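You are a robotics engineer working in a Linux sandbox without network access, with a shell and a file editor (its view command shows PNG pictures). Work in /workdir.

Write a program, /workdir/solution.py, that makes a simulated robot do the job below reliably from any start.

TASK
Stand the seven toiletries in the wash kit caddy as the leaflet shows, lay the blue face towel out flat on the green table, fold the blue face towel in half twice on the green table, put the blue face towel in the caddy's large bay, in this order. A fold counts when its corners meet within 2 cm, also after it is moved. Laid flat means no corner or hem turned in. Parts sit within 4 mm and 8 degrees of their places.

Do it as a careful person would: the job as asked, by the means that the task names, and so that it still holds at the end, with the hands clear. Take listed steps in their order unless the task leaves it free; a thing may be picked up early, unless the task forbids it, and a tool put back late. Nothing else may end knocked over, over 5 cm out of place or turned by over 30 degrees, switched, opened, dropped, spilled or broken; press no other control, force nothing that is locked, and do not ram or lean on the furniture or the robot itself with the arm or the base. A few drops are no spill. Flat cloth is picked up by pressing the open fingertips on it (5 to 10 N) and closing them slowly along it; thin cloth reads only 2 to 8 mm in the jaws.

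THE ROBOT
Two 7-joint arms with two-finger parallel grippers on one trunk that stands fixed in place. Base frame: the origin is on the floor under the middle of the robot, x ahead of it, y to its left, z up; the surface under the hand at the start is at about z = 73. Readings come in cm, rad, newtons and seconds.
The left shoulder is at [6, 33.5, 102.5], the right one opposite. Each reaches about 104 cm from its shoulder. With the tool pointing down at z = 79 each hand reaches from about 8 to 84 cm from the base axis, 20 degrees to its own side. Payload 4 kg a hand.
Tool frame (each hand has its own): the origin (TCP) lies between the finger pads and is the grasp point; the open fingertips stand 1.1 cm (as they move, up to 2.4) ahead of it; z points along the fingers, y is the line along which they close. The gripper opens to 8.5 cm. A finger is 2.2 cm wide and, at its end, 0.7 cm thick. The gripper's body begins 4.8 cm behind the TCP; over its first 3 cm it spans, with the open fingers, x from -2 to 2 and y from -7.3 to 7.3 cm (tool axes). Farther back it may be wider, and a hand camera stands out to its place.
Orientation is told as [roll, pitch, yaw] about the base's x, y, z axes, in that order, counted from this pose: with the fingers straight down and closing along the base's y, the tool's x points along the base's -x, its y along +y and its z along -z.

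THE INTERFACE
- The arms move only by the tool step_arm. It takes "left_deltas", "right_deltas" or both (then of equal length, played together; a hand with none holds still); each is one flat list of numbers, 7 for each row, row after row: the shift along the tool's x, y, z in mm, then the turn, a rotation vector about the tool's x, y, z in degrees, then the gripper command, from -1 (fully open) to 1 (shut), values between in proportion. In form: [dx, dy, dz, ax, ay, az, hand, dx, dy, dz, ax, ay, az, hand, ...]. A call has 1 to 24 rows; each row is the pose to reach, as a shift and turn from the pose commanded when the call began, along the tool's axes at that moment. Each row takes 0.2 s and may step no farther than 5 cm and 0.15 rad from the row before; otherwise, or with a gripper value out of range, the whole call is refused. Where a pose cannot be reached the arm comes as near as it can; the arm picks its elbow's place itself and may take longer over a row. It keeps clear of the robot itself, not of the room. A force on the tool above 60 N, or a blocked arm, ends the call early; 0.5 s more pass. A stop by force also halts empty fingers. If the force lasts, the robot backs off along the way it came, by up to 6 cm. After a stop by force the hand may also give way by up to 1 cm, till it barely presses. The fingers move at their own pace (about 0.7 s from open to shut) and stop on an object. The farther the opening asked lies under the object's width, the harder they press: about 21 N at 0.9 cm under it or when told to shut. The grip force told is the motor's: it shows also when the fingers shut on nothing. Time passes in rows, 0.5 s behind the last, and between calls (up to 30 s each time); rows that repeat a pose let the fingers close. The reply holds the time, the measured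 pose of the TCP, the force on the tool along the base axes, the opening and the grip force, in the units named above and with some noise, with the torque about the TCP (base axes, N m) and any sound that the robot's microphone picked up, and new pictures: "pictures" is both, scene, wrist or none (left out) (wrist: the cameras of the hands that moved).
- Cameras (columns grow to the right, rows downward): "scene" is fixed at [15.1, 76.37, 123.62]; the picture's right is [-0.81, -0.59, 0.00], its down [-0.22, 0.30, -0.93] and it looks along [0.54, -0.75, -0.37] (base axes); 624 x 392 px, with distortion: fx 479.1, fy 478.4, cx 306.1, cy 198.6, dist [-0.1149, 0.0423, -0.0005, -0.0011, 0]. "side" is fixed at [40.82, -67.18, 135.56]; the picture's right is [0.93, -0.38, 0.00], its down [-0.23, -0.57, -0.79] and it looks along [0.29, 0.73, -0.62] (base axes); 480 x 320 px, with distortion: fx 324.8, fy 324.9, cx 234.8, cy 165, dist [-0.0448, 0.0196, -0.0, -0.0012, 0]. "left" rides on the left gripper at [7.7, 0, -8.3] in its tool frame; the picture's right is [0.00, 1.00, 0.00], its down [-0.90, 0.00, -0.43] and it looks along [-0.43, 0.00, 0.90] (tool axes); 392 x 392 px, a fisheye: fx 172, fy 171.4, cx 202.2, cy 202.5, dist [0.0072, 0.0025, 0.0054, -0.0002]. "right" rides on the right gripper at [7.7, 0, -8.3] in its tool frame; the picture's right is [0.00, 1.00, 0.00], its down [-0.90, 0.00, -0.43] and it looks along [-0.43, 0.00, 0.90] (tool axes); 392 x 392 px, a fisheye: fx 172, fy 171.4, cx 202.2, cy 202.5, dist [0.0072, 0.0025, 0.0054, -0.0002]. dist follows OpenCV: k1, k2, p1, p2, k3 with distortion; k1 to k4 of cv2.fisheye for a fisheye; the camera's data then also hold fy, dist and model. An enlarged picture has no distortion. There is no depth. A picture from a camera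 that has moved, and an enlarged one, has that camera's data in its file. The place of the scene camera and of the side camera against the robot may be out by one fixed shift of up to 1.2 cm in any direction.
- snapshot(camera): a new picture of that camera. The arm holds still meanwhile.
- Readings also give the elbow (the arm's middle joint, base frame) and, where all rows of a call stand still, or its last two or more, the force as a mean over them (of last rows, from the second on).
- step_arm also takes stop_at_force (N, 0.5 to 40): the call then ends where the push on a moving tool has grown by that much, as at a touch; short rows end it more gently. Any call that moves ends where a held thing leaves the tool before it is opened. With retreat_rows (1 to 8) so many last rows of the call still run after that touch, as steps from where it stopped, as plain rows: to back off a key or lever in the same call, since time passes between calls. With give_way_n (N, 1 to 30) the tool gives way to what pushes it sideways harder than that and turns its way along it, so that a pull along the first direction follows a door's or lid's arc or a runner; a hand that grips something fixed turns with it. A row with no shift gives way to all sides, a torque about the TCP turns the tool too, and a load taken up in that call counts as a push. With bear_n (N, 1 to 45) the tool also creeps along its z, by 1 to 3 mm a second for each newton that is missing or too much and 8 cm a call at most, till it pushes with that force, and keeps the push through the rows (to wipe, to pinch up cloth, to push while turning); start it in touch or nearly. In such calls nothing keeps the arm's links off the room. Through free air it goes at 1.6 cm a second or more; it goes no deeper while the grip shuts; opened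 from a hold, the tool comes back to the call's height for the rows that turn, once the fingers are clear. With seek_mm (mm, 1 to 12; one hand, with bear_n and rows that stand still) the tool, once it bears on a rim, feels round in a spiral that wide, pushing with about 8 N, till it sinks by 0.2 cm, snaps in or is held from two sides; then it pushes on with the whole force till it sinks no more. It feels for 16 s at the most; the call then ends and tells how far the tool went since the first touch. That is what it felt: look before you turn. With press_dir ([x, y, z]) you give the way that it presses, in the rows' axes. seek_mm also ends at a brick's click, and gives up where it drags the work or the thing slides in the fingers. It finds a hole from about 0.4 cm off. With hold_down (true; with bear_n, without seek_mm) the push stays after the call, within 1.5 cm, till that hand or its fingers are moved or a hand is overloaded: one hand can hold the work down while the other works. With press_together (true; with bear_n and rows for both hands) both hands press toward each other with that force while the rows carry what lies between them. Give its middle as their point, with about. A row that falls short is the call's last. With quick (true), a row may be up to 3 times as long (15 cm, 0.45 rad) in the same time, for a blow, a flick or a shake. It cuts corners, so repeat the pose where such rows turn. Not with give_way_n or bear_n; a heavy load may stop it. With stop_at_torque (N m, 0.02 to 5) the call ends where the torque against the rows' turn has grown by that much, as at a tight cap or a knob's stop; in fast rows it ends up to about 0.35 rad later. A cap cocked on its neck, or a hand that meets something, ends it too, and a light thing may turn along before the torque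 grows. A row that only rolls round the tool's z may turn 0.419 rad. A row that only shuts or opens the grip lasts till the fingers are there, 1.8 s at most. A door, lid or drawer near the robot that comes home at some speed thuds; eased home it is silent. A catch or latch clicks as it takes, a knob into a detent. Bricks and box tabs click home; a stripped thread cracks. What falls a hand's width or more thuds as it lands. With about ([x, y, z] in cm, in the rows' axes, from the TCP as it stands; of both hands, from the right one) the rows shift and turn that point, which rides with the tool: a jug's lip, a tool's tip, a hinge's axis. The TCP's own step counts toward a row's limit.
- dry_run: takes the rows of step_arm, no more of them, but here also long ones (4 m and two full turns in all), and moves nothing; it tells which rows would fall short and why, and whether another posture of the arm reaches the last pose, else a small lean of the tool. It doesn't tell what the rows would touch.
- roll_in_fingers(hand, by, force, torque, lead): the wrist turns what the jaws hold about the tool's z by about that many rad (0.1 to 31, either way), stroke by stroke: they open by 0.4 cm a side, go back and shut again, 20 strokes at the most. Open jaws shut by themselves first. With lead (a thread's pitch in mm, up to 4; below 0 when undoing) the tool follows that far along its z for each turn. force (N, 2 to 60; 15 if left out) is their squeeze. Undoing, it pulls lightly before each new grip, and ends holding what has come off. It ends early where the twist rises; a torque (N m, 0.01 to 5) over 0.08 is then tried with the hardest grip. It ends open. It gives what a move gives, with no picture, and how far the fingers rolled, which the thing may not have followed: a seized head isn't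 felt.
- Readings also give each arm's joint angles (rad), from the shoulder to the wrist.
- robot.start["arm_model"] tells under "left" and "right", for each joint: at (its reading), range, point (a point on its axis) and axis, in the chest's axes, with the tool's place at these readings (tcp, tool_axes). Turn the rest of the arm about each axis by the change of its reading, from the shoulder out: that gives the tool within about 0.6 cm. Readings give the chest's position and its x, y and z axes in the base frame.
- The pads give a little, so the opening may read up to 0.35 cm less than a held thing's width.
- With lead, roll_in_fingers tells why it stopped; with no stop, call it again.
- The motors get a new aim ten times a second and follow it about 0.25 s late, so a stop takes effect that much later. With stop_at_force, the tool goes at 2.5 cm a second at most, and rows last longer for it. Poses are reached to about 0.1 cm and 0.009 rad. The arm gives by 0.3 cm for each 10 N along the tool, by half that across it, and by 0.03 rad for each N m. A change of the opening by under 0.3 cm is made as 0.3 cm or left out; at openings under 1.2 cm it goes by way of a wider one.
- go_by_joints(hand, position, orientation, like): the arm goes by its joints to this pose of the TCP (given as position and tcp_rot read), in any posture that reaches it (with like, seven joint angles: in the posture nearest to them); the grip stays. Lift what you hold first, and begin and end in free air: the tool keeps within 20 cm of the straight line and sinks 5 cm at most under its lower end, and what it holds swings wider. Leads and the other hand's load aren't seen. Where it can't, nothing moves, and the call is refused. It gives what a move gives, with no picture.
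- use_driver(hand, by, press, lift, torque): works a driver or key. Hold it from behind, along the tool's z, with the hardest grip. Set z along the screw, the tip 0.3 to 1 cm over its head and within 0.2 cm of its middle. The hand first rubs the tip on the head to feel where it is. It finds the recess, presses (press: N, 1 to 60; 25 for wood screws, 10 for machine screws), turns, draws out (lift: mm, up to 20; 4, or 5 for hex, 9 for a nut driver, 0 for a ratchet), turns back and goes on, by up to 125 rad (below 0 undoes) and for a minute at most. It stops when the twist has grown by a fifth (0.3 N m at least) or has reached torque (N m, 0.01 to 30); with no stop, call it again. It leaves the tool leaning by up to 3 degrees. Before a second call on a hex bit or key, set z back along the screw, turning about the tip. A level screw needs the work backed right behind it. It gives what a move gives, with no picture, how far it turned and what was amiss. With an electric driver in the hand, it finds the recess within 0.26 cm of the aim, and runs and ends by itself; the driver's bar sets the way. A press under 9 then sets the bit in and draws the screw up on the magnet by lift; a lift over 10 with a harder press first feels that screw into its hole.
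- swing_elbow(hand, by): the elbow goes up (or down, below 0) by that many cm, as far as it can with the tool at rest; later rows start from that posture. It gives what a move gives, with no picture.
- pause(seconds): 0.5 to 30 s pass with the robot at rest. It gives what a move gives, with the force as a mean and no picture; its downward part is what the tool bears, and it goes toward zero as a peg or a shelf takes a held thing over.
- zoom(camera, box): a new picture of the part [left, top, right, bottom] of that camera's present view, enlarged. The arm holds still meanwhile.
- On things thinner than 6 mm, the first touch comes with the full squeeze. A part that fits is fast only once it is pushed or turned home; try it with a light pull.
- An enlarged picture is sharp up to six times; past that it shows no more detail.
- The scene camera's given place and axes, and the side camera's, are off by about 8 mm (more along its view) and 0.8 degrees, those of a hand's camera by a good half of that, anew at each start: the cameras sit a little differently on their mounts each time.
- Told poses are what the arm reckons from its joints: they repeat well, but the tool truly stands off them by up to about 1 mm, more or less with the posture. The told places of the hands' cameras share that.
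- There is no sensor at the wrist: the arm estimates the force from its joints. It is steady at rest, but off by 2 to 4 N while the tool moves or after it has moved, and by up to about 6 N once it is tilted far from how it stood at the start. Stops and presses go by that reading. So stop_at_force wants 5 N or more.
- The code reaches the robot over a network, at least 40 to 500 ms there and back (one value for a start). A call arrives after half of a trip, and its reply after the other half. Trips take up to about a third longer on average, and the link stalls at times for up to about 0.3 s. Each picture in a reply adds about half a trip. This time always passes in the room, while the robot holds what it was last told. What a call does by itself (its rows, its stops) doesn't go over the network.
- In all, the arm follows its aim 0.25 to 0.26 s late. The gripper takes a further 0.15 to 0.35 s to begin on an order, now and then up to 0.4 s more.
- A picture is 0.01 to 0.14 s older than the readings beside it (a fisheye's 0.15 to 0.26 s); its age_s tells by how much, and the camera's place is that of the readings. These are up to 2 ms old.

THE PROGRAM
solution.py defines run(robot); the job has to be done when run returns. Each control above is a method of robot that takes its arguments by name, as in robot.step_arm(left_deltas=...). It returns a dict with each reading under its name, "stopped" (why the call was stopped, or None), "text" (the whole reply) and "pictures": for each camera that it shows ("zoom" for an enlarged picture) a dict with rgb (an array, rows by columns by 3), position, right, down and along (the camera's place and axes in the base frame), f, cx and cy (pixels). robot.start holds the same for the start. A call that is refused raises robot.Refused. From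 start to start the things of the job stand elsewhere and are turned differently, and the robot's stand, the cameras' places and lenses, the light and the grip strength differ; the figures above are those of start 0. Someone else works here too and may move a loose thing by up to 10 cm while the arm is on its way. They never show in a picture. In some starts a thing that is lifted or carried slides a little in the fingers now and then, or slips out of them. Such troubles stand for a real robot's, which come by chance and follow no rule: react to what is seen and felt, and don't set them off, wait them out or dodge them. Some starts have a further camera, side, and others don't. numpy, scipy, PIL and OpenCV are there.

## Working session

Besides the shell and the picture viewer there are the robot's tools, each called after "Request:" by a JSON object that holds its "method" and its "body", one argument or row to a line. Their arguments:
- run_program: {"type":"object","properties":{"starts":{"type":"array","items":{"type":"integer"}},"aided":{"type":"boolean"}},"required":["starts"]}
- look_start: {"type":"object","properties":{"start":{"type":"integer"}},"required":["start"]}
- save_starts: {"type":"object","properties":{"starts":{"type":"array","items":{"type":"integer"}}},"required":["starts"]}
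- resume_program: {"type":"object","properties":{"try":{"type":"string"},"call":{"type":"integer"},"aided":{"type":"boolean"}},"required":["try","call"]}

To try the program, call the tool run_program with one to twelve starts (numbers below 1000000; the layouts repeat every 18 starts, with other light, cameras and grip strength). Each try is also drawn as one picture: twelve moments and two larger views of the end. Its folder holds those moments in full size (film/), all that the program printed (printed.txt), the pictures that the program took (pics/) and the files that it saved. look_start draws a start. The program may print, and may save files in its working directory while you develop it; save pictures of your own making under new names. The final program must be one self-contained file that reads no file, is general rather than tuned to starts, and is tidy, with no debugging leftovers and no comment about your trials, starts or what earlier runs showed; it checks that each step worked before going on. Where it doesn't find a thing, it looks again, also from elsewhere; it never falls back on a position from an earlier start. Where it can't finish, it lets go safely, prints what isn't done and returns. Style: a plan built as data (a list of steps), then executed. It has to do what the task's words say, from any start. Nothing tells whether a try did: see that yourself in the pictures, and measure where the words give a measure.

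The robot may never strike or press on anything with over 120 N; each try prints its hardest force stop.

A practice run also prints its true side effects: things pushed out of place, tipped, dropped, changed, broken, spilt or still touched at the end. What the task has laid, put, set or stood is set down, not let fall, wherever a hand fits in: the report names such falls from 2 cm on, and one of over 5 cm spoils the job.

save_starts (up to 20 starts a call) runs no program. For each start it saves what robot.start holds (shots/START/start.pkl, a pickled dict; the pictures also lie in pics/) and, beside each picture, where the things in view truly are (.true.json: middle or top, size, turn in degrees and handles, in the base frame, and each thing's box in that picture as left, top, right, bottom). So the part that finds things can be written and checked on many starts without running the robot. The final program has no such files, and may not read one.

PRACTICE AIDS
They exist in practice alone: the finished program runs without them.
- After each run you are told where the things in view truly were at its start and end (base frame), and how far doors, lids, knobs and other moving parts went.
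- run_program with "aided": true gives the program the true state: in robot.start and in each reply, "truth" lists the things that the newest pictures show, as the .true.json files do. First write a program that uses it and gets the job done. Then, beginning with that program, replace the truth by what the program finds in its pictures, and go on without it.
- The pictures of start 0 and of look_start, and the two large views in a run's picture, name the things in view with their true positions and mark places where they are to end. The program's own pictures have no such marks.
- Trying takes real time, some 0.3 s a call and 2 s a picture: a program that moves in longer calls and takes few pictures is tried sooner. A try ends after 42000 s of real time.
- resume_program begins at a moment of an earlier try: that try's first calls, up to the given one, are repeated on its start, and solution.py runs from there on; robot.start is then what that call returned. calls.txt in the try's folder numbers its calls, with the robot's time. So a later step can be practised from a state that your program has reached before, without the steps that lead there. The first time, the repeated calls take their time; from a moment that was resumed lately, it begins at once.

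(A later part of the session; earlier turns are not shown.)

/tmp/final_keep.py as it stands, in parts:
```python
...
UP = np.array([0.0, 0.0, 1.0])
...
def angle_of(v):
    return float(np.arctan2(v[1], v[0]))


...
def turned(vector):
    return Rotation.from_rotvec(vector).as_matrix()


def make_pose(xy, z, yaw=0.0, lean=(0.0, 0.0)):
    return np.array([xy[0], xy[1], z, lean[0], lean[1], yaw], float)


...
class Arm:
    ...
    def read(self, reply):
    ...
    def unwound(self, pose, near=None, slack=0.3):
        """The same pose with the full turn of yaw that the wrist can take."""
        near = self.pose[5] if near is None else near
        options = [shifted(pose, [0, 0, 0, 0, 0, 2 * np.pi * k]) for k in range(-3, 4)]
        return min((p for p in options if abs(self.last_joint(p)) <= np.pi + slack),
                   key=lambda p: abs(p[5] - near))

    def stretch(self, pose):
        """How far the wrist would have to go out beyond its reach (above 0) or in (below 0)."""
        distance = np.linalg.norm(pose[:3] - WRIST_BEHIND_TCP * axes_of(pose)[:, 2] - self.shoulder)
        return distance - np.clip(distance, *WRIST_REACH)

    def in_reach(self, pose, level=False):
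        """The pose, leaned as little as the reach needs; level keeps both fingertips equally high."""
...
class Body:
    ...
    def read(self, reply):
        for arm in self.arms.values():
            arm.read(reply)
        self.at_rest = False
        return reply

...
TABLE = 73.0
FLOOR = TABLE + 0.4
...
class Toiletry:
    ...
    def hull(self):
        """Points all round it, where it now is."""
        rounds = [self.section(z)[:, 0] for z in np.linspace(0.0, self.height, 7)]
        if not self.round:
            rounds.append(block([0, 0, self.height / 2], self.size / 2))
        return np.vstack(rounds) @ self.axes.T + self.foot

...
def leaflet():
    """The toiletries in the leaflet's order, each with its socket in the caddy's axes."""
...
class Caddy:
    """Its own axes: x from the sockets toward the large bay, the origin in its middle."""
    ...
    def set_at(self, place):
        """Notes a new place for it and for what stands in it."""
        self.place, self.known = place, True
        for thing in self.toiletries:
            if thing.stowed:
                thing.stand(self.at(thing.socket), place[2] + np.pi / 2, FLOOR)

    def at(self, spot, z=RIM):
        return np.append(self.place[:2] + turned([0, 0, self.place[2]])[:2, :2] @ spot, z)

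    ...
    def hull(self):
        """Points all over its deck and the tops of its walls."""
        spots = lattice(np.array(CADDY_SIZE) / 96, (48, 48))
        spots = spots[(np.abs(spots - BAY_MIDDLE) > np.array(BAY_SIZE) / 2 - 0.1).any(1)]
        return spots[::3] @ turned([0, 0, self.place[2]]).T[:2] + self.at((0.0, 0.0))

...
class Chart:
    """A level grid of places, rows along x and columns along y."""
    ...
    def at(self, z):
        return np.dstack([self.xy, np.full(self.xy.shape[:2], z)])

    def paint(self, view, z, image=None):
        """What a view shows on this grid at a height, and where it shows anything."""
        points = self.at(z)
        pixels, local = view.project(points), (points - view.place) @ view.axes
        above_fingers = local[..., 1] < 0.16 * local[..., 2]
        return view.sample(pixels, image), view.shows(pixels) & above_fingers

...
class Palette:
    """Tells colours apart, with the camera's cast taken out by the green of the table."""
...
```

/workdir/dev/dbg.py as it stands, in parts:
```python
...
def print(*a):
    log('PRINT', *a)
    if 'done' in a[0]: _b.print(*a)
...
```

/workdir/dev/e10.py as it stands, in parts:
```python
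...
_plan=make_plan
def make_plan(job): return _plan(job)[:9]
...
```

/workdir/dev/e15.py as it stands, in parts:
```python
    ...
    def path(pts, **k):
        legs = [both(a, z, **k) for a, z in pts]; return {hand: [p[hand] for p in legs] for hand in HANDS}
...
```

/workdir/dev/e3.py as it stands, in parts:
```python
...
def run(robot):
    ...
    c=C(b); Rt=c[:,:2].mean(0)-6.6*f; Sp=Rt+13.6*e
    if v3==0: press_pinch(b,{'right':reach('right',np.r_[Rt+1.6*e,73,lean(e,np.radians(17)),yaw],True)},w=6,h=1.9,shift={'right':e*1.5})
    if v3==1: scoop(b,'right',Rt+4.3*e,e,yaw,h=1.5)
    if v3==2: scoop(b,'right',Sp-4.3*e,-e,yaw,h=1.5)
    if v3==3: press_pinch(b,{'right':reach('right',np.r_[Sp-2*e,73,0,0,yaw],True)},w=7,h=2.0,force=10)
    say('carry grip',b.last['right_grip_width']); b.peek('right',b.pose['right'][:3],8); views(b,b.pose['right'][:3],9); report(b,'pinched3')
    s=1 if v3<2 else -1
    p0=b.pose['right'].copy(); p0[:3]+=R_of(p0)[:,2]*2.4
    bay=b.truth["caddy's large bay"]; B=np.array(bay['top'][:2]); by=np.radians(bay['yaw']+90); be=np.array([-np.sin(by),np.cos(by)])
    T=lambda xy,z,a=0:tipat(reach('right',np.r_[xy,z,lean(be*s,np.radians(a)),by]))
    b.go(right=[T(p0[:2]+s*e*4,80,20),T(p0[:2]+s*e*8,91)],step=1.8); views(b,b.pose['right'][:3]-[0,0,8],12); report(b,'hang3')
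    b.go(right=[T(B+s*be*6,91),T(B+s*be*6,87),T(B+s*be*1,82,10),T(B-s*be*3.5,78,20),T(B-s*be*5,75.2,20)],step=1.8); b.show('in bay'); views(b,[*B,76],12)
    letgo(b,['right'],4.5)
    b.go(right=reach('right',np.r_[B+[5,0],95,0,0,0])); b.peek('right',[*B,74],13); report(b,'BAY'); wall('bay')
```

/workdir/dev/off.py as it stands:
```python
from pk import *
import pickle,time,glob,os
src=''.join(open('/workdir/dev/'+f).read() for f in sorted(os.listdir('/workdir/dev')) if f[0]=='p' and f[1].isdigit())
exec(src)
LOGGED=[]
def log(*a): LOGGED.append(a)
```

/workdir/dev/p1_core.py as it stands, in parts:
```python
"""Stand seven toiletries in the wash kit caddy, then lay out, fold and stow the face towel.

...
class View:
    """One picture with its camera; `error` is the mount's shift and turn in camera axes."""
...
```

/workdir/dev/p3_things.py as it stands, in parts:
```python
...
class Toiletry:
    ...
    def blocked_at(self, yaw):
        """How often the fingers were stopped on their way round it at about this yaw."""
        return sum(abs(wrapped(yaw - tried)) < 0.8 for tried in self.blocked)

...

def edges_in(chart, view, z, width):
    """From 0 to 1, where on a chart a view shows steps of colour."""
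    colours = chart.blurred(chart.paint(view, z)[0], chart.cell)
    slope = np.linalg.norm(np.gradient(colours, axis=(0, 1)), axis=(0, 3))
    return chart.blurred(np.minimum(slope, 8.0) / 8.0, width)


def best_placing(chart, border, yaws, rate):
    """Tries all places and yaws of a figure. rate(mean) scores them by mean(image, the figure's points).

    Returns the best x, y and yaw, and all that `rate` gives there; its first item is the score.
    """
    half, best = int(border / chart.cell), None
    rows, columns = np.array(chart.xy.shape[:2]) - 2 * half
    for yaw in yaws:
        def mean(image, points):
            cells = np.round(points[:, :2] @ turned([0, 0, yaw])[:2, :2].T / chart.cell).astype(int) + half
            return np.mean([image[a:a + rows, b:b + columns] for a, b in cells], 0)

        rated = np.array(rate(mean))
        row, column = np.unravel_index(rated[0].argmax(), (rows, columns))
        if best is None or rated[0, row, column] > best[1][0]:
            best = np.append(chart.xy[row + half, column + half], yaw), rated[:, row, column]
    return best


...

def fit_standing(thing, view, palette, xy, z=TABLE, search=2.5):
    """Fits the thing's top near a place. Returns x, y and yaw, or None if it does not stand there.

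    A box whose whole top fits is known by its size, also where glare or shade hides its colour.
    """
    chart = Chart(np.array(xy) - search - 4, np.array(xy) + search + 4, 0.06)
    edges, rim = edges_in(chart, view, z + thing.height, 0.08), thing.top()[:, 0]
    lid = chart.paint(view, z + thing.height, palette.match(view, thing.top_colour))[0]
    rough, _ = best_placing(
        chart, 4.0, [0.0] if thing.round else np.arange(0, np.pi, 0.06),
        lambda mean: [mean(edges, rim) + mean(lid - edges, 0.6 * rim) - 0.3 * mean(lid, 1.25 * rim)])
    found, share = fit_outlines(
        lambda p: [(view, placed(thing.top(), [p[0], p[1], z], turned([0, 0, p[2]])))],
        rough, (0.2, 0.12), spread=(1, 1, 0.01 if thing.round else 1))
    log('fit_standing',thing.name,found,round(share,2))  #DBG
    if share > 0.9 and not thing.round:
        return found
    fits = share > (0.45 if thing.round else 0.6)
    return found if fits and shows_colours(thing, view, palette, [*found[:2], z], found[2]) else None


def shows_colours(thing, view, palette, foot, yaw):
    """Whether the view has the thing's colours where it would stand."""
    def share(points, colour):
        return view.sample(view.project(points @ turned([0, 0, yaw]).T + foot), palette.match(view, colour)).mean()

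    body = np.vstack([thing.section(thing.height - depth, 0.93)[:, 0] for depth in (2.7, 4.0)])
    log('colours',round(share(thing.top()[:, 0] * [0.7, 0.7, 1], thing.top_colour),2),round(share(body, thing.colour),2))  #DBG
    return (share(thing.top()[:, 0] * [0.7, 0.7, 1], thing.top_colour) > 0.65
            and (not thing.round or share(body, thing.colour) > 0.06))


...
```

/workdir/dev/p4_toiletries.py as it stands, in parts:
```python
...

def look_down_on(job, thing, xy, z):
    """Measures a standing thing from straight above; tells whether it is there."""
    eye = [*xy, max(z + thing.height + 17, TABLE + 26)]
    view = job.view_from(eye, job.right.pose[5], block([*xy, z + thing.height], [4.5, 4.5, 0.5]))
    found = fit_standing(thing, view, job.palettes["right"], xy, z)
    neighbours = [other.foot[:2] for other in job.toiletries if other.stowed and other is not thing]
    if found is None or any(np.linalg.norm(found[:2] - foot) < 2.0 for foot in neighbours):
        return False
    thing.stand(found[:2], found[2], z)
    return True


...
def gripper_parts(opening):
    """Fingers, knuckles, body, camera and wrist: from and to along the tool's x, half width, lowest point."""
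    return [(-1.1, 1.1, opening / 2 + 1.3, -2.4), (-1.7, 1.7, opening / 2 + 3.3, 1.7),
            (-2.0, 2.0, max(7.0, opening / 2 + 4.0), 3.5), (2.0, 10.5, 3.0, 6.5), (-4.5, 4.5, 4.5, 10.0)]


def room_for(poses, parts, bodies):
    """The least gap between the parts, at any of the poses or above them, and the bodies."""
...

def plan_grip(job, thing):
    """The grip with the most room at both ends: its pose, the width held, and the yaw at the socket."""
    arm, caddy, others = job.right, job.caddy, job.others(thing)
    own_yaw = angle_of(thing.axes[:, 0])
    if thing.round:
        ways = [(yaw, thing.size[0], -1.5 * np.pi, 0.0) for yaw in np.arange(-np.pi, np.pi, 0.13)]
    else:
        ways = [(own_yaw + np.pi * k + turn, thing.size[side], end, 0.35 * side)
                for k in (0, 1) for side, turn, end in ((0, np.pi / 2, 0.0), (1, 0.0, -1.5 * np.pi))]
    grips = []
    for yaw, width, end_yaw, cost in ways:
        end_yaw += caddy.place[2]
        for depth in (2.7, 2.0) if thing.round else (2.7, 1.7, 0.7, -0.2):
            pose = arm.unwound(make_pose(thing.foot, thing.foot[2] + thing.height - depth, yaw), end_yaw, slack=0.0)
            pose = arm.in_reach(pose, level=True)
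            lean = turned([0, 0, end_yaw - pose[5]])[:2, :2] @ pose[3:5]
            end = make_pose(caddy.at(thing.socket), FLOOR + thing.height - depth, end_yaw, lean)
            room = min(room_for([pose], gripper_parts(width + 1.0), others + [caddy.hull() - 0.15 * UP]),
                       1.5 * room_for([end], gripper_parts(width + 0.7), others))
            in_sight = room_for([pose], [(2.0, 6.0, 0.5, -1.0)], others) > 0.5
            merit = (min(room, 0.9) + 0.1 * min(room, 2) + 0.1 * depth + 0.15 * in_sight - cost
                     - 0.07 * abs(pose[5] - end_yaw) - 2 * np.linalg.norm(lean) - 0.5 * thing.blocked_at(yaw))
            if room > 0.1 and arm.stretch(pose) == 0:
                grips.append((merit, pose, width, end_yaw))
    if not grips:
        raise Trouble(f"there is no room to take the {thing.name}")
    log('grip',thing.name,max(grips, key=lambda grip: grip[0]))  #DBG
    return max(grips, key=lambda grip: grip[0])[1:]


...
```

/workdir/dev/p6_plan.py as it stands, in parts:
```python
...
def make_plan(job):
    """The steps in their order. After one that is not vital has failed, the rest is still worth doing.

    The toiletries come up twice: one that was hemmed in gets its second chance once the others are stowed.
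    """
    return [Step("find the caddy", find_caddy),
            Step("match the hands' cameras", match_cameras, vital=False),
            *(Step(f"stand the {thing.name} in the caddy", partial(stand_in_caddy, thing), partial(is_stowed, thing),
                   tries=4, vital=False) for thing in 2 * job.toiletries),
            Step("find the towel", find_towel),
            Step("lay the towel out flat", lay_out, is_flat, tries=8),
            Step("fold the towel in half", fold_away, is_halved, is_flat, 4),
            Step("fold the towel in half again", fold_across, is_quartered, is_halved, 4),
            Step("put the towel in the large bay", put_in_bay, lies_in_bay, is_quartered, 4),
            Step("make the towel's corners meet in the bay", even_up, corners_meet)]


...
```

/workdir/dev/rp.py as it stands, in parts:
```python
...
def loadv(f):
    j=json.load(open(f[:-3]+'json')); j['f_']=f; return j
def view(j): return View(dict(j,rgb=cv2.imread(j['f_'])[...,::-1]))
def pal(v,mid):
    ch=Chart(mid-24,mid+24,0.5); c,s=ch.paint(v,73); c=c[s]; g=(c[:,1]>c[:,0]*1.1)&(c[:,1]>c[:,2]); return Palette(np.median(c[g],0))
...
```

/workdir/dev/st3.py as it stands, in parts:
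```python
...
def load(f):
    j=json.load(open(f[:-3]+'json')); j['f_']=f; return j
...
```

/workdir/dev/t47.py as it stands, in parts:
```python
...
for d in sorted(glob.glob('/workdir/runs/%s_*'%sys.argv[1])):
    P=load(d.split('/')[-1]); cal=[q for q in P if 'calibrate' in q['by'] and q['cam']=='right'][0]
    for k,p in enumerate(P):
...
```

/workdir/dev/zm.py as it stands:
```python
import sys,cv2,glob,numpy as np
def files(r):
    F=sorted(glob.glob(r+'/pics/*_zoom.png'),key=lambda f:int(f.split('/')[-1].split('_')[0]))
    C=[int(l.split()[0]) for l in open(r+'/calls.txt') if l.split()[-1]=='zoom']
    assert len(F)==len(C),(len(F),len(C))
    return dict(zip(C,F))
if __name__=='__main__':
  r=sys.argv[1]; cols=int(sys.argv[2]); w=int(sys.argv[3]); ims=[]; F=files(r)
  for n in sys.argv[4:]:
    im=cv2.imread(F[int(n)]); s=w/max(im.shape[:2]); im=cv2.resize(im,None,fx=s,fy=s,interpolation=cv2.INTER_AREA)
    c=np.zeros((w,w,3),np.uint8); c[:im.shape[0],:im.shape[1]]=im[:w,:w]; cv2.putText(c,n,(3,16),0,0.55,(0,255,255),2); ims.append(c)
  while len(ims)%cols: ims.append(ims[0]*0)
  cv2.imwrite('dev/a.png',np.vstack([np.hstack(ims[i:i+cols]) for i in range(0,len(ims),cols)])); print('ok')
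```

```bash
cd /workdir/dev; cat > t51.py <<'E'
from off import *
np.set_printoptions(precision=2,suppress=True,linewidth=200)
T=leaflet(); C=Caddy(T)
for t in T: t.stowed=True
C.set_at(np.array([60,-20,0.]))
for t in T:
    O=[o.hull() for o in T if o is not t]
    if t.round:
        for d in (2.7,2.0,1.5,1.0):
            print(t.name,d,np.array([room_for([make_pose(C.at(t.socket),FLOOR+t.height-d,-1.5*np.pi+a)],gripper_parts(t.size[0]+.7),O) for a in np.arange(-.8,.81,.2)]))
    else:
        for side,end in ((0,0.),(1,-1.5*np.pi)):
            print(t.name,side,np.array([room_for([make_pose(C.at(t.socket),FLOOR+t.height-d,end)],gripper_parts(t.size[side]+.7),O) for d in (2.7,1.7,.7,-.2)]))
E
python3 t51.py; cat pk.py; sed -n 1,60p dbg.py; du -sh ../runs
```

```text
shampoo bottle 2.7 [0.04 0.6  0.6  0.6  0.6  0.6  0.6  0.15 0.  ]
shampoo bottle 2.0 [0.04 0.61 0.89 0.92 1.05 0.9  0.87 0.15 0.  ]
shampoo bottle 1.5 [0.2  0.65 0.89 0.92 1.05 0.9  0.87 0.34 0.2 ]
shampoo bottle 1.0 [0.65 0.93 0.89 0.92 1.05 0.9  0.87 0.81 0.65]
cologne bottle 2.7 [0.   0.36 0.6  0.   0.   0.   0.   0.   0.  ]
cologne bottle 2.0 [0.04 0.61 0.66 0.   0.   0.   0.   0.   0.  ]
cologne bottle 1.5 [0.2  0.65 0.73 0.27 0.   0.   0.   0.   0.  ]
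cologne bottle 1.0 [0.41 0.93 0.96 0.27 0.   0.   0.   0.   0.  ]
mouthwash bottle 2.7 [0. 0. 0. 0. 0. 0. 0. 0. 0.]
mouthwash bottle 2.0 [0. 0. 0. 0. 0. 0. 0. 0. 0.]
mouthwash bottle 1.5 [0.   0.   0.   0.   0.   0.   0.   0.4  0.04]
mouthwash bottle 1.0 [0.   0.   0.   0.   0.   0.   0.   0.51 0.04]
lotion bottle 2.7 [0. 0. 0. 0. 0. 0. 0. 0. 0.]
lotion bottle 2.0 [0.  0.  0.1 0.1 0.1 0.1 0.1 0.1 0. ]
lotion bottle 1.5 [0.   0.   0.15 0.6  0.6  0.6  0.6  0.49 0.35]
lotion bottle 1.0 [0.   0.   0.15 1.1  1.1  1.09 1.06 0.88 0.35]
soap box 0 [0. 0. 0. 0.]
soap box 1 [0.  0.  0.  0.3]
talc box 0 [0. 0. 0. 0.]
talc box 1 [0.   0.   0.6  1.25]
toothpaste box 0 [0.35 0.35 0.35 0.78]
toothpaste box 1 [0.7  0.82 0.82 0.96]
import pickle,glob,cv2,numpy as np
np.set_printoptions(precision=2,suppress=True,linewidth=200)
def load(run):
    out=[]
    with open(glob.glob(f'/workdir/runs/{run}')[0]+'/pics.pkl','rb') as f:
        while True:
            try: d=pickle.load(f)
            except EOFError: break
            d['pic']['rgb']=cv2.imdecode(np.frombuffer(d['pic']['rgb'],np.uint8),1)[...,::-1].copy(); out.append(d)
    return out
def tile(ims,cols,W=None,path='/workdir/dev/a.png'):
    ims=[np.clip(i,0,255).astype(np.uint8) for i in ims]; ims=[i if i.ndim==3 else np.dstack([i]*3) for i in ims]
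    if W: ims=[cv2.resize(i,(W,int(i.shape[0]*W/i.shape[1])),interpolation=cv2.INTER_AREA) for i in ims]
    H=max(i.shape[0] for i in ims); W=max(i.shape[1] for i in ims); o=np.zeros((-(-len(ims)//cols)*H,cols*W,3),np.uint8)
    for k,i in enumerate(ims): o[k//cols*H:k//cols*H+i.shape[0],k%cols*W:k%cols*W+i.shape[1]]=i
    cv2.imwrite(path,o[...,::-1])
def label(im,t):
    im=np.ascontiguousarray(np.clip(im,0,255).astype(np.uint8)); cv2.putText(im,str(t),(3,14),0,.5,(255,255,0),1); return im


# ================= development wrapper =================
import builtins as _b, pickle as _pk, time as _tm, traceback as _tb, sys as _sys, os as _os
np.set_printoptions(precision=2, suppress=True, linewidth=220)
_LOG = open('log.txt', 'w'); TRUTH = {}; _PICS = []; _T0 = _tm.time(); _ST = {'t': 0, 'n': 0}
def log(*a): _b.print(*a, file=_LOG, flush=True)
def _stack():
    return '<'.join(f.name for f in _tb.extract_stack()[::-1] if f.filename.endswith('solution.py') and f.name not in ('<genexpr>','look','view_from','stand_in_caddy','_stack','call','play','follow','move','run','_run','_wrapped','<lambda>'))[:60]
class _Proxy:
    def __init__(s, r):
        s._r = r; s.Refused = r.Refused; s.start = dict(r.start); s._note(r.start, 'start')
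        if 'arm_model' not in s.start: log('no arm model in start')
    def _note(s, r, name):
        for t in r.get('truth') or []: TRUTH[t['name']] = t
        if 't' in r: _ST['t'] = r['t']
        if 'left_position' in r: _ST['read'] = {k: v for k, v in r.items() if k.startswith(('left_', 'right_'))}
        for c, p in (r.get('pictures') or {}).items():
            q = dict(p); q['rgb'] = cv2.imencode('.png', p['rgb'][..., ::-1])[1].tobytes()
            with open('pics.pkl', 'ab') as f: _pk.dump(dict(n=_ST['n'], t=_ST['t'], cam=_ST.get('cam', c) if c == 'zoom' else c, kind=c, by=_stack(), pic=q, truth=dict(TRUTH), read=_ST.get('read'), err={k: v.copy() for k, v in _ST.get('err', {}).items()}), f)
    def __getattr__(s, name):
        def call(**k):
            _ST['n'] += 1; _ST['cam'] = k.get('camera')
            try: r = getattr(s._r, name)(**k)
            except s._r.Refused as e:
                _ST['n'] -= 1; log(f'  REFUSED {name} {_stack()}: {e}'); raise
            s._note(r, name); o = ''
            hs = [h for h in HANDS if h + '_deltas' in k or k.get('hand') == h]
            for h in hs:
                if h + '_position' in r: o += f" {h[0].upper()}{np.array(r[h+'_position'])}{np.degrees(r[h+'_tcp_rot']).round().astype(int)} F{np.round(r[h+'_contact_force']).astype(int)} w{r[h+'_grip_width']} g{r[h+'_grip_force']:.0f} q{np.round(r[h+'_joint angles'],1)}"
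            if name != 'pause': log(f"#{_ST['n']} {_ST['t']:.0f}s {name[:4]} {_stack()}{o}" + (f" STOP {r['stopped'][:90]}" if r.get('stopped') else '') + ''.join(f' SOUND {v}' for kk, v in r.items() if 'sound' in kk or 'heard' in kk))
            return r
        return call
_init = Body.__init__
def _binit(s, r): _init(s, r); _ST['err'] = s.camera_error
Body.__init__ = _binit
def print(*a):
    log('PRINT', *a)
    if 'done' in a[0]: _b.print(*a)
_run = run
def run(robot):
    try: _run(_Proxy(robot))
    except Exception: log(_tb.format_exc()); _b.print("X")
    log('wall', round(_tm.time() - _T0), 'sim', _ST['t'], 'cpu', round(_tm.process_time()))
import re as _re
_m = _re.search(r'start(\d+)', _os.getcwd() + ' '.join(_sys.argv)); _K = int(_m[1]) if _m else _os.getpid()
log('cwd', _os.getcwd(), _K)
def V(name, default):
    v = globals().get('VARIANTS', {}).get(name)
    if v is None: return default
    x = v[0][(_K // v[1]) % len(v[0])]; log('VARIANT', name, x); return x
def _C():
    t = TRUTH.get('blue face towel'); return None if t is None else np.array(t['own_corners'])
def towel_log(job, tag=None):
    if tag == 'hang':
        job.body.robot.snapshot(camera='scene')
    c = _C()
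    if c is None: return
    t = TRUTH['blue face towel']
    log('TOWEL', tag or '', _stack().split('<')[1 if tag else 2][:11], 'c2', c[2], 'd0', c[0]-c[2], 'd1', c[1]-c[2], 'd3', c[3]-c[2], 'top', t['top_z'], 'open', t['lies_open'], 'quad', (np.array(t['corners'])-c[2])[:,:2].ravel(), 'hands', *(np.array(_ST['read'][h+'_position'])-c[2] for h in HANDS), '|')
5.8G	../runs
```

```bash
cd /workdir/dev; sed -n '/^class Arm/,/^class Body/p' p1_core.py; cat > t52.py <<'E'
import sys
from off import *
from multiprocessing import Pool
import off
old=off.fit_standing
def mk(a,b):
    s=src[src.index('def edges_in'):src.index('def best_placing')]+src[src.index('def fit_standing'):src.index('def shows_colours')]
    for x,y in zip(a,b):
        assert x in s; s=s.replace(x,y)
    g=dict(vars(off)); exec(s,g); return g['fit_standing']
G=("np.minimum(slope, 8.0)","np.clip(slope - np.median(slope), 0.0, 8.0)")
FS=[old,mk([G[0]],[G[1]]),mk([G[0]],["np.clip(slope - 2*np.median(slope), 0.0, 8.0)"])]
def one(r):
    try: D=load(r)
    except Exception: return []
    out=[]; P=None
    for d in D:
        if d['cam']!='right' or d['kind']!='zoom': continue
        if P is None and 'calibrate' in d['by']:
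            v=View(d['pic']); c=d['truth']['wash kit caddy']['middle']; ch=Chart(np.array(c[:2])-22,np.array(c[:2])+22,.5); c,s=ch.paint(v,73); c=c[s]; g=(c[:,1]>c[:,0]*1.1)&(c[:,1]>.95*c[:,2]); P=Palette(np.median(c[g],0))
        if not d['by'].startswith('_note<look_down_on') and 'look_down_on' not in d['by'][:22]: continue
        v=View(d['pic'],d['err']['right']); xy=v.place[:2]
        for t in leaflet():
            tr=d['truth'].get(t.name)
            if tr is None: continue
            m=np.array(tr['middle']); z=m[2]-t.height/2
            if np.abs(m[:2]-xy).max()<2.0 and min(abs(z-TABLE),abs(z-FLOOR))<.1:
                inbay=np.linalg.norm(m[:2]-np.array(d['truth'].get("caddy's large bay",{}).get('top',[0,0]))[:2])<8
                res=[f(t,v,P,xy,z) for f in FS]
                out.append((r,d['n'],t.name,inbay,[9 if x is None else np.linalg.norm(x[:2]-m[:2]) for x in res]))
    return out
if __name__=='__main__':
    R=[os.path.basename(x) for a in sys.argv[1:] for x in sorted(glob.glob('/workdir/runs/'+a+'_*'))]
    with Pool(os.cpu_count()) as p: O=sum(p.map(one,R),[])
    E=np.array([o[4] for o in O]); B=np.array([o[3] for o in O]); print(len(O),B.sum(),(E>.4).sum(0),(E[B]>.4).sum(0))
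    for o in O:
        if max(o[4])>.4: print(o[:4],np.round(o[4],2))
E
nproc; time OMP_NUM_THREADS=1 timeout 560 python3 t52.py 015 017 018 026 027 029
```

```text
class Arm:
    """The kinematic model of one arm, and what is known of its state."""

    def __init__(self, hand, start):
        model = start["arm_model"][hand]
        chest, origin = np.array(start["chest axes"]).T, np.array(start["chest position"])
        self.hand, self.side = hand, SIDE[hand]
        self.home = np.array(model["at"])
        self.limits = np.array(model["range"])
        self.points = np.array(model["point"]) @ chest.T + origin
        self.hinges = np.array(model["axis"]) @ chest.T
        self.tcp = chest @ model["tcp"] + origin
        self.tool = chest @ np.array(model["tool_axes"]).T
        self.shoulder = self.points[1]
        self.pose = np.zeros(6)
        self.read(start)
        self.asked = self.opening if self.opening > 8.0 else 0.0

    def read(self, reply):
        name = self.hand + "_"
        self.joints = np.array(reply[name + "joint angles"])
        self.opening = reply[name + "grip_width"]
        self.force = np.array(reply[name + "contact_force"])
        self.axes = Rotation.from_euler("xyz", reply[name + "tcp_rot"]).as_matrix() @ DOWN
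        position = reply[name + "position"]
        self.pose = pose_of(position, self.axes,
                            self.bearing(position) + self.side * (np.pi - self.joints[6]))

    def bearing(self, place):
        return angle_of(np.asarray(place[:2]) - self.shoulder[:2])

    def last_joint(self, pose):
        """About where the wrist's last joint stands at a pose."""
        return np.pi - self.side * (pose[5] - self.bearing(pose))

    def is_twisted(self):
        """Whether the posture leaves the upper arm or the forearm little room to turn."""
        return np.abs(self.joints[[0, 2, 4]]).max() > 2.4 or (self.joints[1] < 0 and abs(self.joints[0]) > 1.5)

    def unwound(self, pose, near=None, slack=0.3):
        """The same pose with the full turn of yaw that the wrist can take."""
        near = self.pose[5] if near is None else near
        options = [shifted(pose, [0, 0, 0, 0, 0, 2 * np.pi * k]) for k in range(-3, 4)]
        return min((p for p in options if abs(self.last_joint(p)) <= np.pi + slack),
                   key=lambda p: abs(p[5] - near))

    def stretch(self, pose):
        """How far the wrist would have to go out beyond its reach (above 0) or in (below 0)."""
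        distance = np.linalg.norm(pose[:3] - WRIST_BEHIND_TCP * axes_of(pose)[:, 2] - self.shoulder)
        return distance - np.clip(distance, *WRIST_REACH)

    def in_reach(self, pose, level=False):
        """The pose, leaned as little as the reach needs; level keeps both fingertips equally high."""
        direction = heading(self.bearing(pose)) * np.sign(self.stretch(pose))
        if level:
            direction = heading(pose[5]) * np.sign(heading(pose[5]) @ direction)
        for angle in np.arange(0.0, 0.8, 0.03):
            leaned = shifted(pose, [0, 0, 0, *lean_toward(direction, angle)])
            if self.stretch(leaned) == 0:
                break
        return leaned

    def forward(self, joints):
        """The joints' places, the TCP and the tool's axes at the given joint angles."""
        axes, origin, places = np.eye(3), np.zeros(3), []
        turns = Rotation.from_rotvec(self.hinges * (joints - self.home)[:, None]).as_matrix()
        for turn, point in zip(turns, self.points):
            places.append(axes @ point + origin)
            origin = origin + axes @ (point - turn @ point)
            axes = axes @ turn
        return np.array(places), axes @ self.tcp + origin, axes @ self.tool

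    def posture(self, pose):
        """Joint angles for a pose, with the elbow high and a little outward."""
        axes, bearing = axes_of(pose), self.bearing(pose)
        outward = np.append(left_of(heading(bearing)) * self.side, 0.0)

        def misfit(joints):
            places, tcp, tool = self.forward(joints)
            return np.r_[tcp - pose[:3], 30 * Rotation.from_matrix(tool.T @ axes).as_rotvec(),
                         0.01 * ((places[3] - self.shoulder) @ outward - 4.0),
                         0.5 * max(0.0, abs(joints[6]) - 2.5)]

        guess = np.array([-self.side * bearing, 0.7, 0.0, 1.3, 0.0, 1.1,
                          np.clip(self.last_joint(pose), -2.6, 2.6)])
        low, high = self.limits[:, 0] + 0.05, self.limits[:, 1] - 0.05
        return least_squares(misfit, np.clip(guess, low, high), bounds=(low, high), max_nfev=40).x


class Body:
2multiprocessing.pool.RemoteTraceback: 
"""
Traceback (most recent call last):
  File "/workdir/dev/t52.py", line 20, in one
    v=View(d['pic']); c=d['truth']['wash kit caddy']['middle']; ch=Chart(np.array(c[:2])-22,np.array(c[:2])+22,.5); c,s=ch.paint(v,73); c=c[s]; g=(c[:,1]>c[:,0]*1.1)&(c[:,1]>.95*c[:,2]); P=Palette(np.median(c[g],0))
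                        ~~~~~~~~~~~~~~~~~~~~~~~~~~~~^^^^^^^^^^
KeyError: 'middle'
"""

The above exception was the direct cause of the following exception:

Traceback (most recent call last):
  File "/workdir/dev/t52.py", line 34, in <module>
    with Pool(os.cpu_count()) as p: O=sum(p.map(one,R),[])
                                          ~~~~~^^^^^^^
KeyError: 'middle'

real	0m1.855s
user	0m2.957s
sys	0m0.248s
```

```bash
cd /workdir/dev; python3 -c "
from pk import *
D=load('029_start373'); d=[d for d in D if 'look_down' in d['by']][0]; print(d['by'],d['truth']['wash kit caddy'],d['truth']['shampoo bottle'],d['truth'][\"caddy's large bay\"])
import pickle; s=pickle.load(open(glob.glob('/workdir/shots/*/start.pkl')[0],'rb')); print(s['arm_model']['right']['range'])"
```

```text
_note<look_down_on<locate<attempt<execute {'name': 'wash kit caddy', 'centre': [58.3, -17.0, 74.2], 'size': [19.8, 28.2, 2.4], 'yaw': -90.0, 'tilt': 0, 'foot_top_z': [73.0, 75.4]} {'name': 'shampoo bottle', 'centre': [35.5, -17.2, 77.4], 'size': [2.8, 2.8, 8.8], 'yaw': 69.0, 'tilt': 0, 'foot_top_z': [73.0, 81.8]} {'name': "caddy's large bay", 'top': [63.1, -17.0, 73.4], 'size': [18.6, 17.4], 'yaw': -90.0}
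[[-3.05433, 3.05433], [-2.19911, 2.19911], [-3.05433, 3.05433], [0.03491, 2.53073], [-3.05433, 3.05433], [-2.04204, 2.04204], [-3.05433, 3.05433]]
```

```bash
cd /workdir/dev; sed -i "s/\['middle'\]/['centre']/g" t52.py; time OMP_NUM_THREADS=1 timeout 570 python3 t52.py 015 017 026 027 029
```

```text
962 42 [11 11 11] [1 1 1]
('015_start236', 50, 'shampoo bottle', np.False_) [9 9 9]
('015_start236', 108, 'cologne bottle', np.False_) [9 9 9]
('015_start236', 139, 'mouthwash bottle', np.False_) [9 9 9]
('015_start236', 175, 'lotion bottle', np.True_) [9 9 9]
('026_start301', 83, 'shampoo bottle', np.False_) [9 9 9]
('026_start301', 86, 'cologne bottle', np.False_) [9 9 9]
('026_start301', 113, 'cologne bottle', np.False_) [9 9 9]
('026_start350', 118, 'cologne bottle', np.False_) [9 9 9]
('027_start362', 50, 'shampoo bottle', np.False_) [9 9 9]
('027_start362', 115, 'mouthwash bottle', np.False_) [9 9 9]
('029_start367', 85, 'shampoo bottle', np.False_) [9 9 9]
real	2m4.712s
user	3m31.682s
sys	0m19.145s
```

```bash
cd /workdir/dev; for x in "026_start301 83" "026_start301 86" "026_start350 118" "027_start362 50" "027_start362 115" "029_start367 85"; do set -- $x; grep -A3 "^#$2 " ../runs/$1/log.txt | cut -c1-150; done; cat > t53.py <<'E'
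from rp import *
from zm import files
from t52 import FS
np.set_printoptions(precision=2)
F=files('/workdir/runs/030_start385')
P=pal(view(loadv(F[7])),np.array([53.,-10])); th=leaflet()[1]
for n in (253,279,305,331):
    v=view(loadv(F[n])); print(n,[f(th,v,P,v.place[:2],FLOOR) for f in FS])
E
python3 t53.py
```

```text
#83 145s zoom look_down_on<is_stowed<attempt<execute
fit_standing shampoo bottle [ 51.44 -10.36  -0.  ] 1.0
colours 1.0 0.37
stowed shampoo bottle True
#86 148s zoom look_down_on<locate<attempt<execute
fit_standing cologne bottle [ 35.9  -27.17   0.  ] 0.66
colours 1.0 0.26
grip cologne bottle (np.float64(1.5176671979799652), array([ 35.9 , -27.17,  79.1 ,   0.  ,   0.  ,  -4.74]), np.float64(2.8), np.float64(-4.711452217
#118 229s zoom look_down_on<locate<attempt<execute
fit_standing cologne bottle [ 43.63 -41.62   0.  ] 0.81
colours 1.0 0.16
grip cologne bottle (np.float64(1.473128025709243), array([ 43.63, -41.62,  79.1 ,   0.  ,   0.  ,  -4.09]), np.float64(2.8), np.float64(-4.7643775934
#50 91s zoom look_down_on<locate<attempt<execute
fit_standing shampoo bottle [40.81 -1.09  0.  ] 1.0
colours 1.0 0.59
grip shampoo bottle (np.float64(1.5164884153671339), array([40.81, -1.09, 79.1 ,  0.  ,  0.  , -4.74]), np.float64(2.8), np.float64(-4.694612466014153
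#115 177s zoom look_down_on<locate<attempt<execute
fit_standing mouthwash bottle [ 64.26 -30.29   0.  ] 1.0
colours 1.0 0.52
grip mouthwash bottle (np.float64(1.483000225761949), array([ 64.26, -30.29,  78.1 ,   0.  ,   0.  ,  -4.74]), np.float64(3.3), np.float64(-4.69050742
#85 178s zoom look_down_on<is_stowed<attempt<execute
fit_standing shampoo bottle [ 46.43 -15.45   0.  ] 1.0
colours 1.0 0.5
stowed shampoo bottle True
253 [None, array([ 59.38, -23.48,   0.  ]), array([ 59.38, -23.47,  -0.  ])]
279 [None, None, array([ 59.35, -23.44,   0.  ])]
305 [array([ 59.37, -23.49,  -0.  ]), array([ 59.37, -23.49,  -0.  ]), array([ 59.37, -23.49,   0.  ])]
331 [None, array([ 59.3 , -23.46,  -0.  ]), array([ 59.3 , -23.46,  -0.  ])]
```

```bash
cd /workdir/dev; OMP_NUM_THREADS=1 timeout 500 python3 t52.py 018 014 | head -12; cd ..; python3 - <<'E'
p='dev/p3_things.py'; s=open(p).read()
s=s.replace('''where on a chart a view shows steps of colour."""''','''where on a chart a view shows steps of colour that stand out from its grain."""''')
s=s.replace("np.minimum(slope, 8.0) / 8.0","np.clip((slope - 2 * np.median(slope)) / 8.0, 0, 1)")
open(p,'w').write(s)
p='dev/p4_toiletries.py'; s=open(p).read()
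a=s.index('def plan_grip'); b=s.index('    if not grips:\n',a)
s=s[:a]+'''def plan_grip(job, thing):
    """The grip with the most room at both ends: its pose, the width held, and the yaw at the socket."""
    arm, caddy, others = job.right, job.caddy, job.others(thing)
    own_yaw = angle_of(thing.axes[:, 0])
    if thing.round:
        ways = [(yaw, thing.size[0], depth, askew - 1.5 * np.pi, 1.5 * abs(askew))
                for yaw in np.arange(-np.pi, np.pi, 0.13)
                for depth, askew in ((2.7, 0.0), (2.0, 0.0), (2.7, -0.45), (1.5, 0.6))]
    else:
        ways = [(own_yaw + np.pi * k + turn, thing.size[side], depth, end, 0.35 * side)
                for k in (0, 1) for side, turn, end in ((0, np.pi / 2, 0.0), (1, 0.0, -1.5 * np.pi))
                for depth in (2.7, 1.7, 0.7, -0.2)]
    grips = []
    for yaw, width, depth, end_yaw, cost in ways:
        end_yaw += caddy.place[2]
        pose = arm.unwound(make_pose(thing.foot, thing.foot[2] + thing.height - depth, yaw), end_yaw, slack=0.0)
        pose = arm.in_reach(pose, level=True)
        lean = turned([0, 0, end_yaw - pose[5]])[:2, :2] @ pose[3:5]
        end = make_pose(caddy.at(thing.socket), FLOOR + thing.height - depth, end_yaw, lean)
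        room = min(room_for([pose], gripper_parts(width + 1.0), others + [caddy.hull() - 0.15 * UP]),
                   1.5 * room_for([end], gripper_parts(width + 0.7), others))
        in_sight = room_for([pose], [(2.0, 6.0, 0.5, -1.0)], others) > 0.5
        merit = (min(room, 0.9) + 0.1 * min(room, 2) + 0.1 * depth + 0.15 * in_sight - cost
                 - 0.07 * abs(pose[5] - end_yaw) - 2 * np.linalg.norm(lean) - 0.5 * thing.blocked_at(yaw))
        if room > 0.1 and arm.stretch(pose) == 0:
            grips.append((merit, pose, width, end_yaw))
'''+s[b:]
open(p,'w').write(s)
p='dev/p6_plan.py'; s=open(p).read()
s=s.replace("tries=4, vital=False","tries=6, vital=False"); open(p,'w').write(s)
E
cat dev/e10.py; sed -n 60,200p dev/dbg.py | grep -n 'def ' ; cat dev/mk.sh
```

```text
299 25 [16 16 16] [0 0 0]
('018_start275', 51, 'shampoo bottle', np.False_) [9 9 9]
('018_start275', 58, 'shampoo bottle', np.False_) [9 9 9]
('018_start275', 82, 'shampoo bottle', np.False_) [9 9 9]
('018_start275', 85, 'cologne bottle', np.False_) [9 9 9]
('018_start275', 90, 'cologne bottle', np.False_) [9 9 9]
('018_start275', 114, 'cologne bottle', np.False_) [9 9 9]
('018_start275', 117, 'mouthwash bottle', np.False_) [9 9 9]
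('018_start275', 140, 'mouthwash bottle', np.False_) [9 9 9]
('018_start275', 143, 'lotion bottle', np.False_) [9 9 9]
('018_start275', 173, 'lotion bottle', np.False_) [9 9 9]
('018_start277', 85, 'cologne bottle', np.False_) [9 9 9]

_DROPS=None
_plan=make_plan
def make_plan(job): return _plan(job)[:9]
def drop_now(hold):
    global _DROPS
    job=hold.job; body,arm=job.body,job.right
    if _DROPS is None:
        rng=np.random.default_rng(_K); _DROPS={job.toiletries[i].name:(w,rng.uniform(-1,1,3)) for i,w in zip(rng.choice(7,3,replace=False),rng.choice(['front','home','deck','side'],3,p=[.3,.35,.2,.15]))}
    if hold.thing.name not in _DROPS or 'carry<insert' not in _stack(): return
    where,r=_DROPS.pop(hold.thing.name); log('INJECT',hold.thing.name,where)
    own=job.caddy.own(hold.taken_at[:2])
    spot={'front':(-17.5+r[0],8*r[1]),'side':(-2+3*r[0],-np.sign(r[1]+.5)*(9.6+2*r[2])),'home':own+.15*(np.array(hold.thing.socket)-own)}.get(where)
    if spot is not None:
        if any(np.linalg.norm(o[:,:2]-job.caddy.at(spot)[:2],axis=1).min()<4 for o in job.others(hold.thing)): spot=own
        hold.carry(np.r_[job.caddy.at(spot)[:2],arm.pose[2:]]); body.follow({'right':raised(arm.pose,-1.5)})
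    else: body.follow({'right':shifted(arm.pose,[1.5*r[0],1.5*r[1],0])})
    body.follow({'right':shifted(arm.pose,[0,0,0,*lean_toward(heading(r[2]*np.pi),0.4 if spot is not None else 0.1)])})
    body.grip(['right'],hold.width+1.5,3); body.follow({'right':raised(arm.pose,6.0)}); body.grip(['right'],hold.width-.6,3)
4:def true_ends(ends):
12:def corner_log(i, found, old):
15:def lying_log(thing):
19:    def drop_now(hold): pass
21:def layers_log(L, w):
#!/bin/bash
cd /workdir; cat "$@" > solution.py; python3 -m py_compile solution.py; date
```

```bash
cd /workdir; python3 - <<'E'
s=open('dev/e10.py').read()
s=s.replace("def make_plan(job): return _plan(job)[:9]","""def make_plan(job):
    p=_plan(job)[:16]
    if _K%2==0:
        rng=np.random.default_rng(_K); p[2:9]=[p[2+i] for i in (*(4+rng.permutation(3)),*rng.permutation(4))]
    return p""").replace("rng.choice(7,3,","rng.choice(7,2*(_K%2),")
open('dev/e17.py','w').write(s)
E
dev/mk.sh dev/p[1-6]_*.py dev/e17.py dev/dbg.py
```

```text
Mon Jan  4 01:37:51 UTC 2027
```

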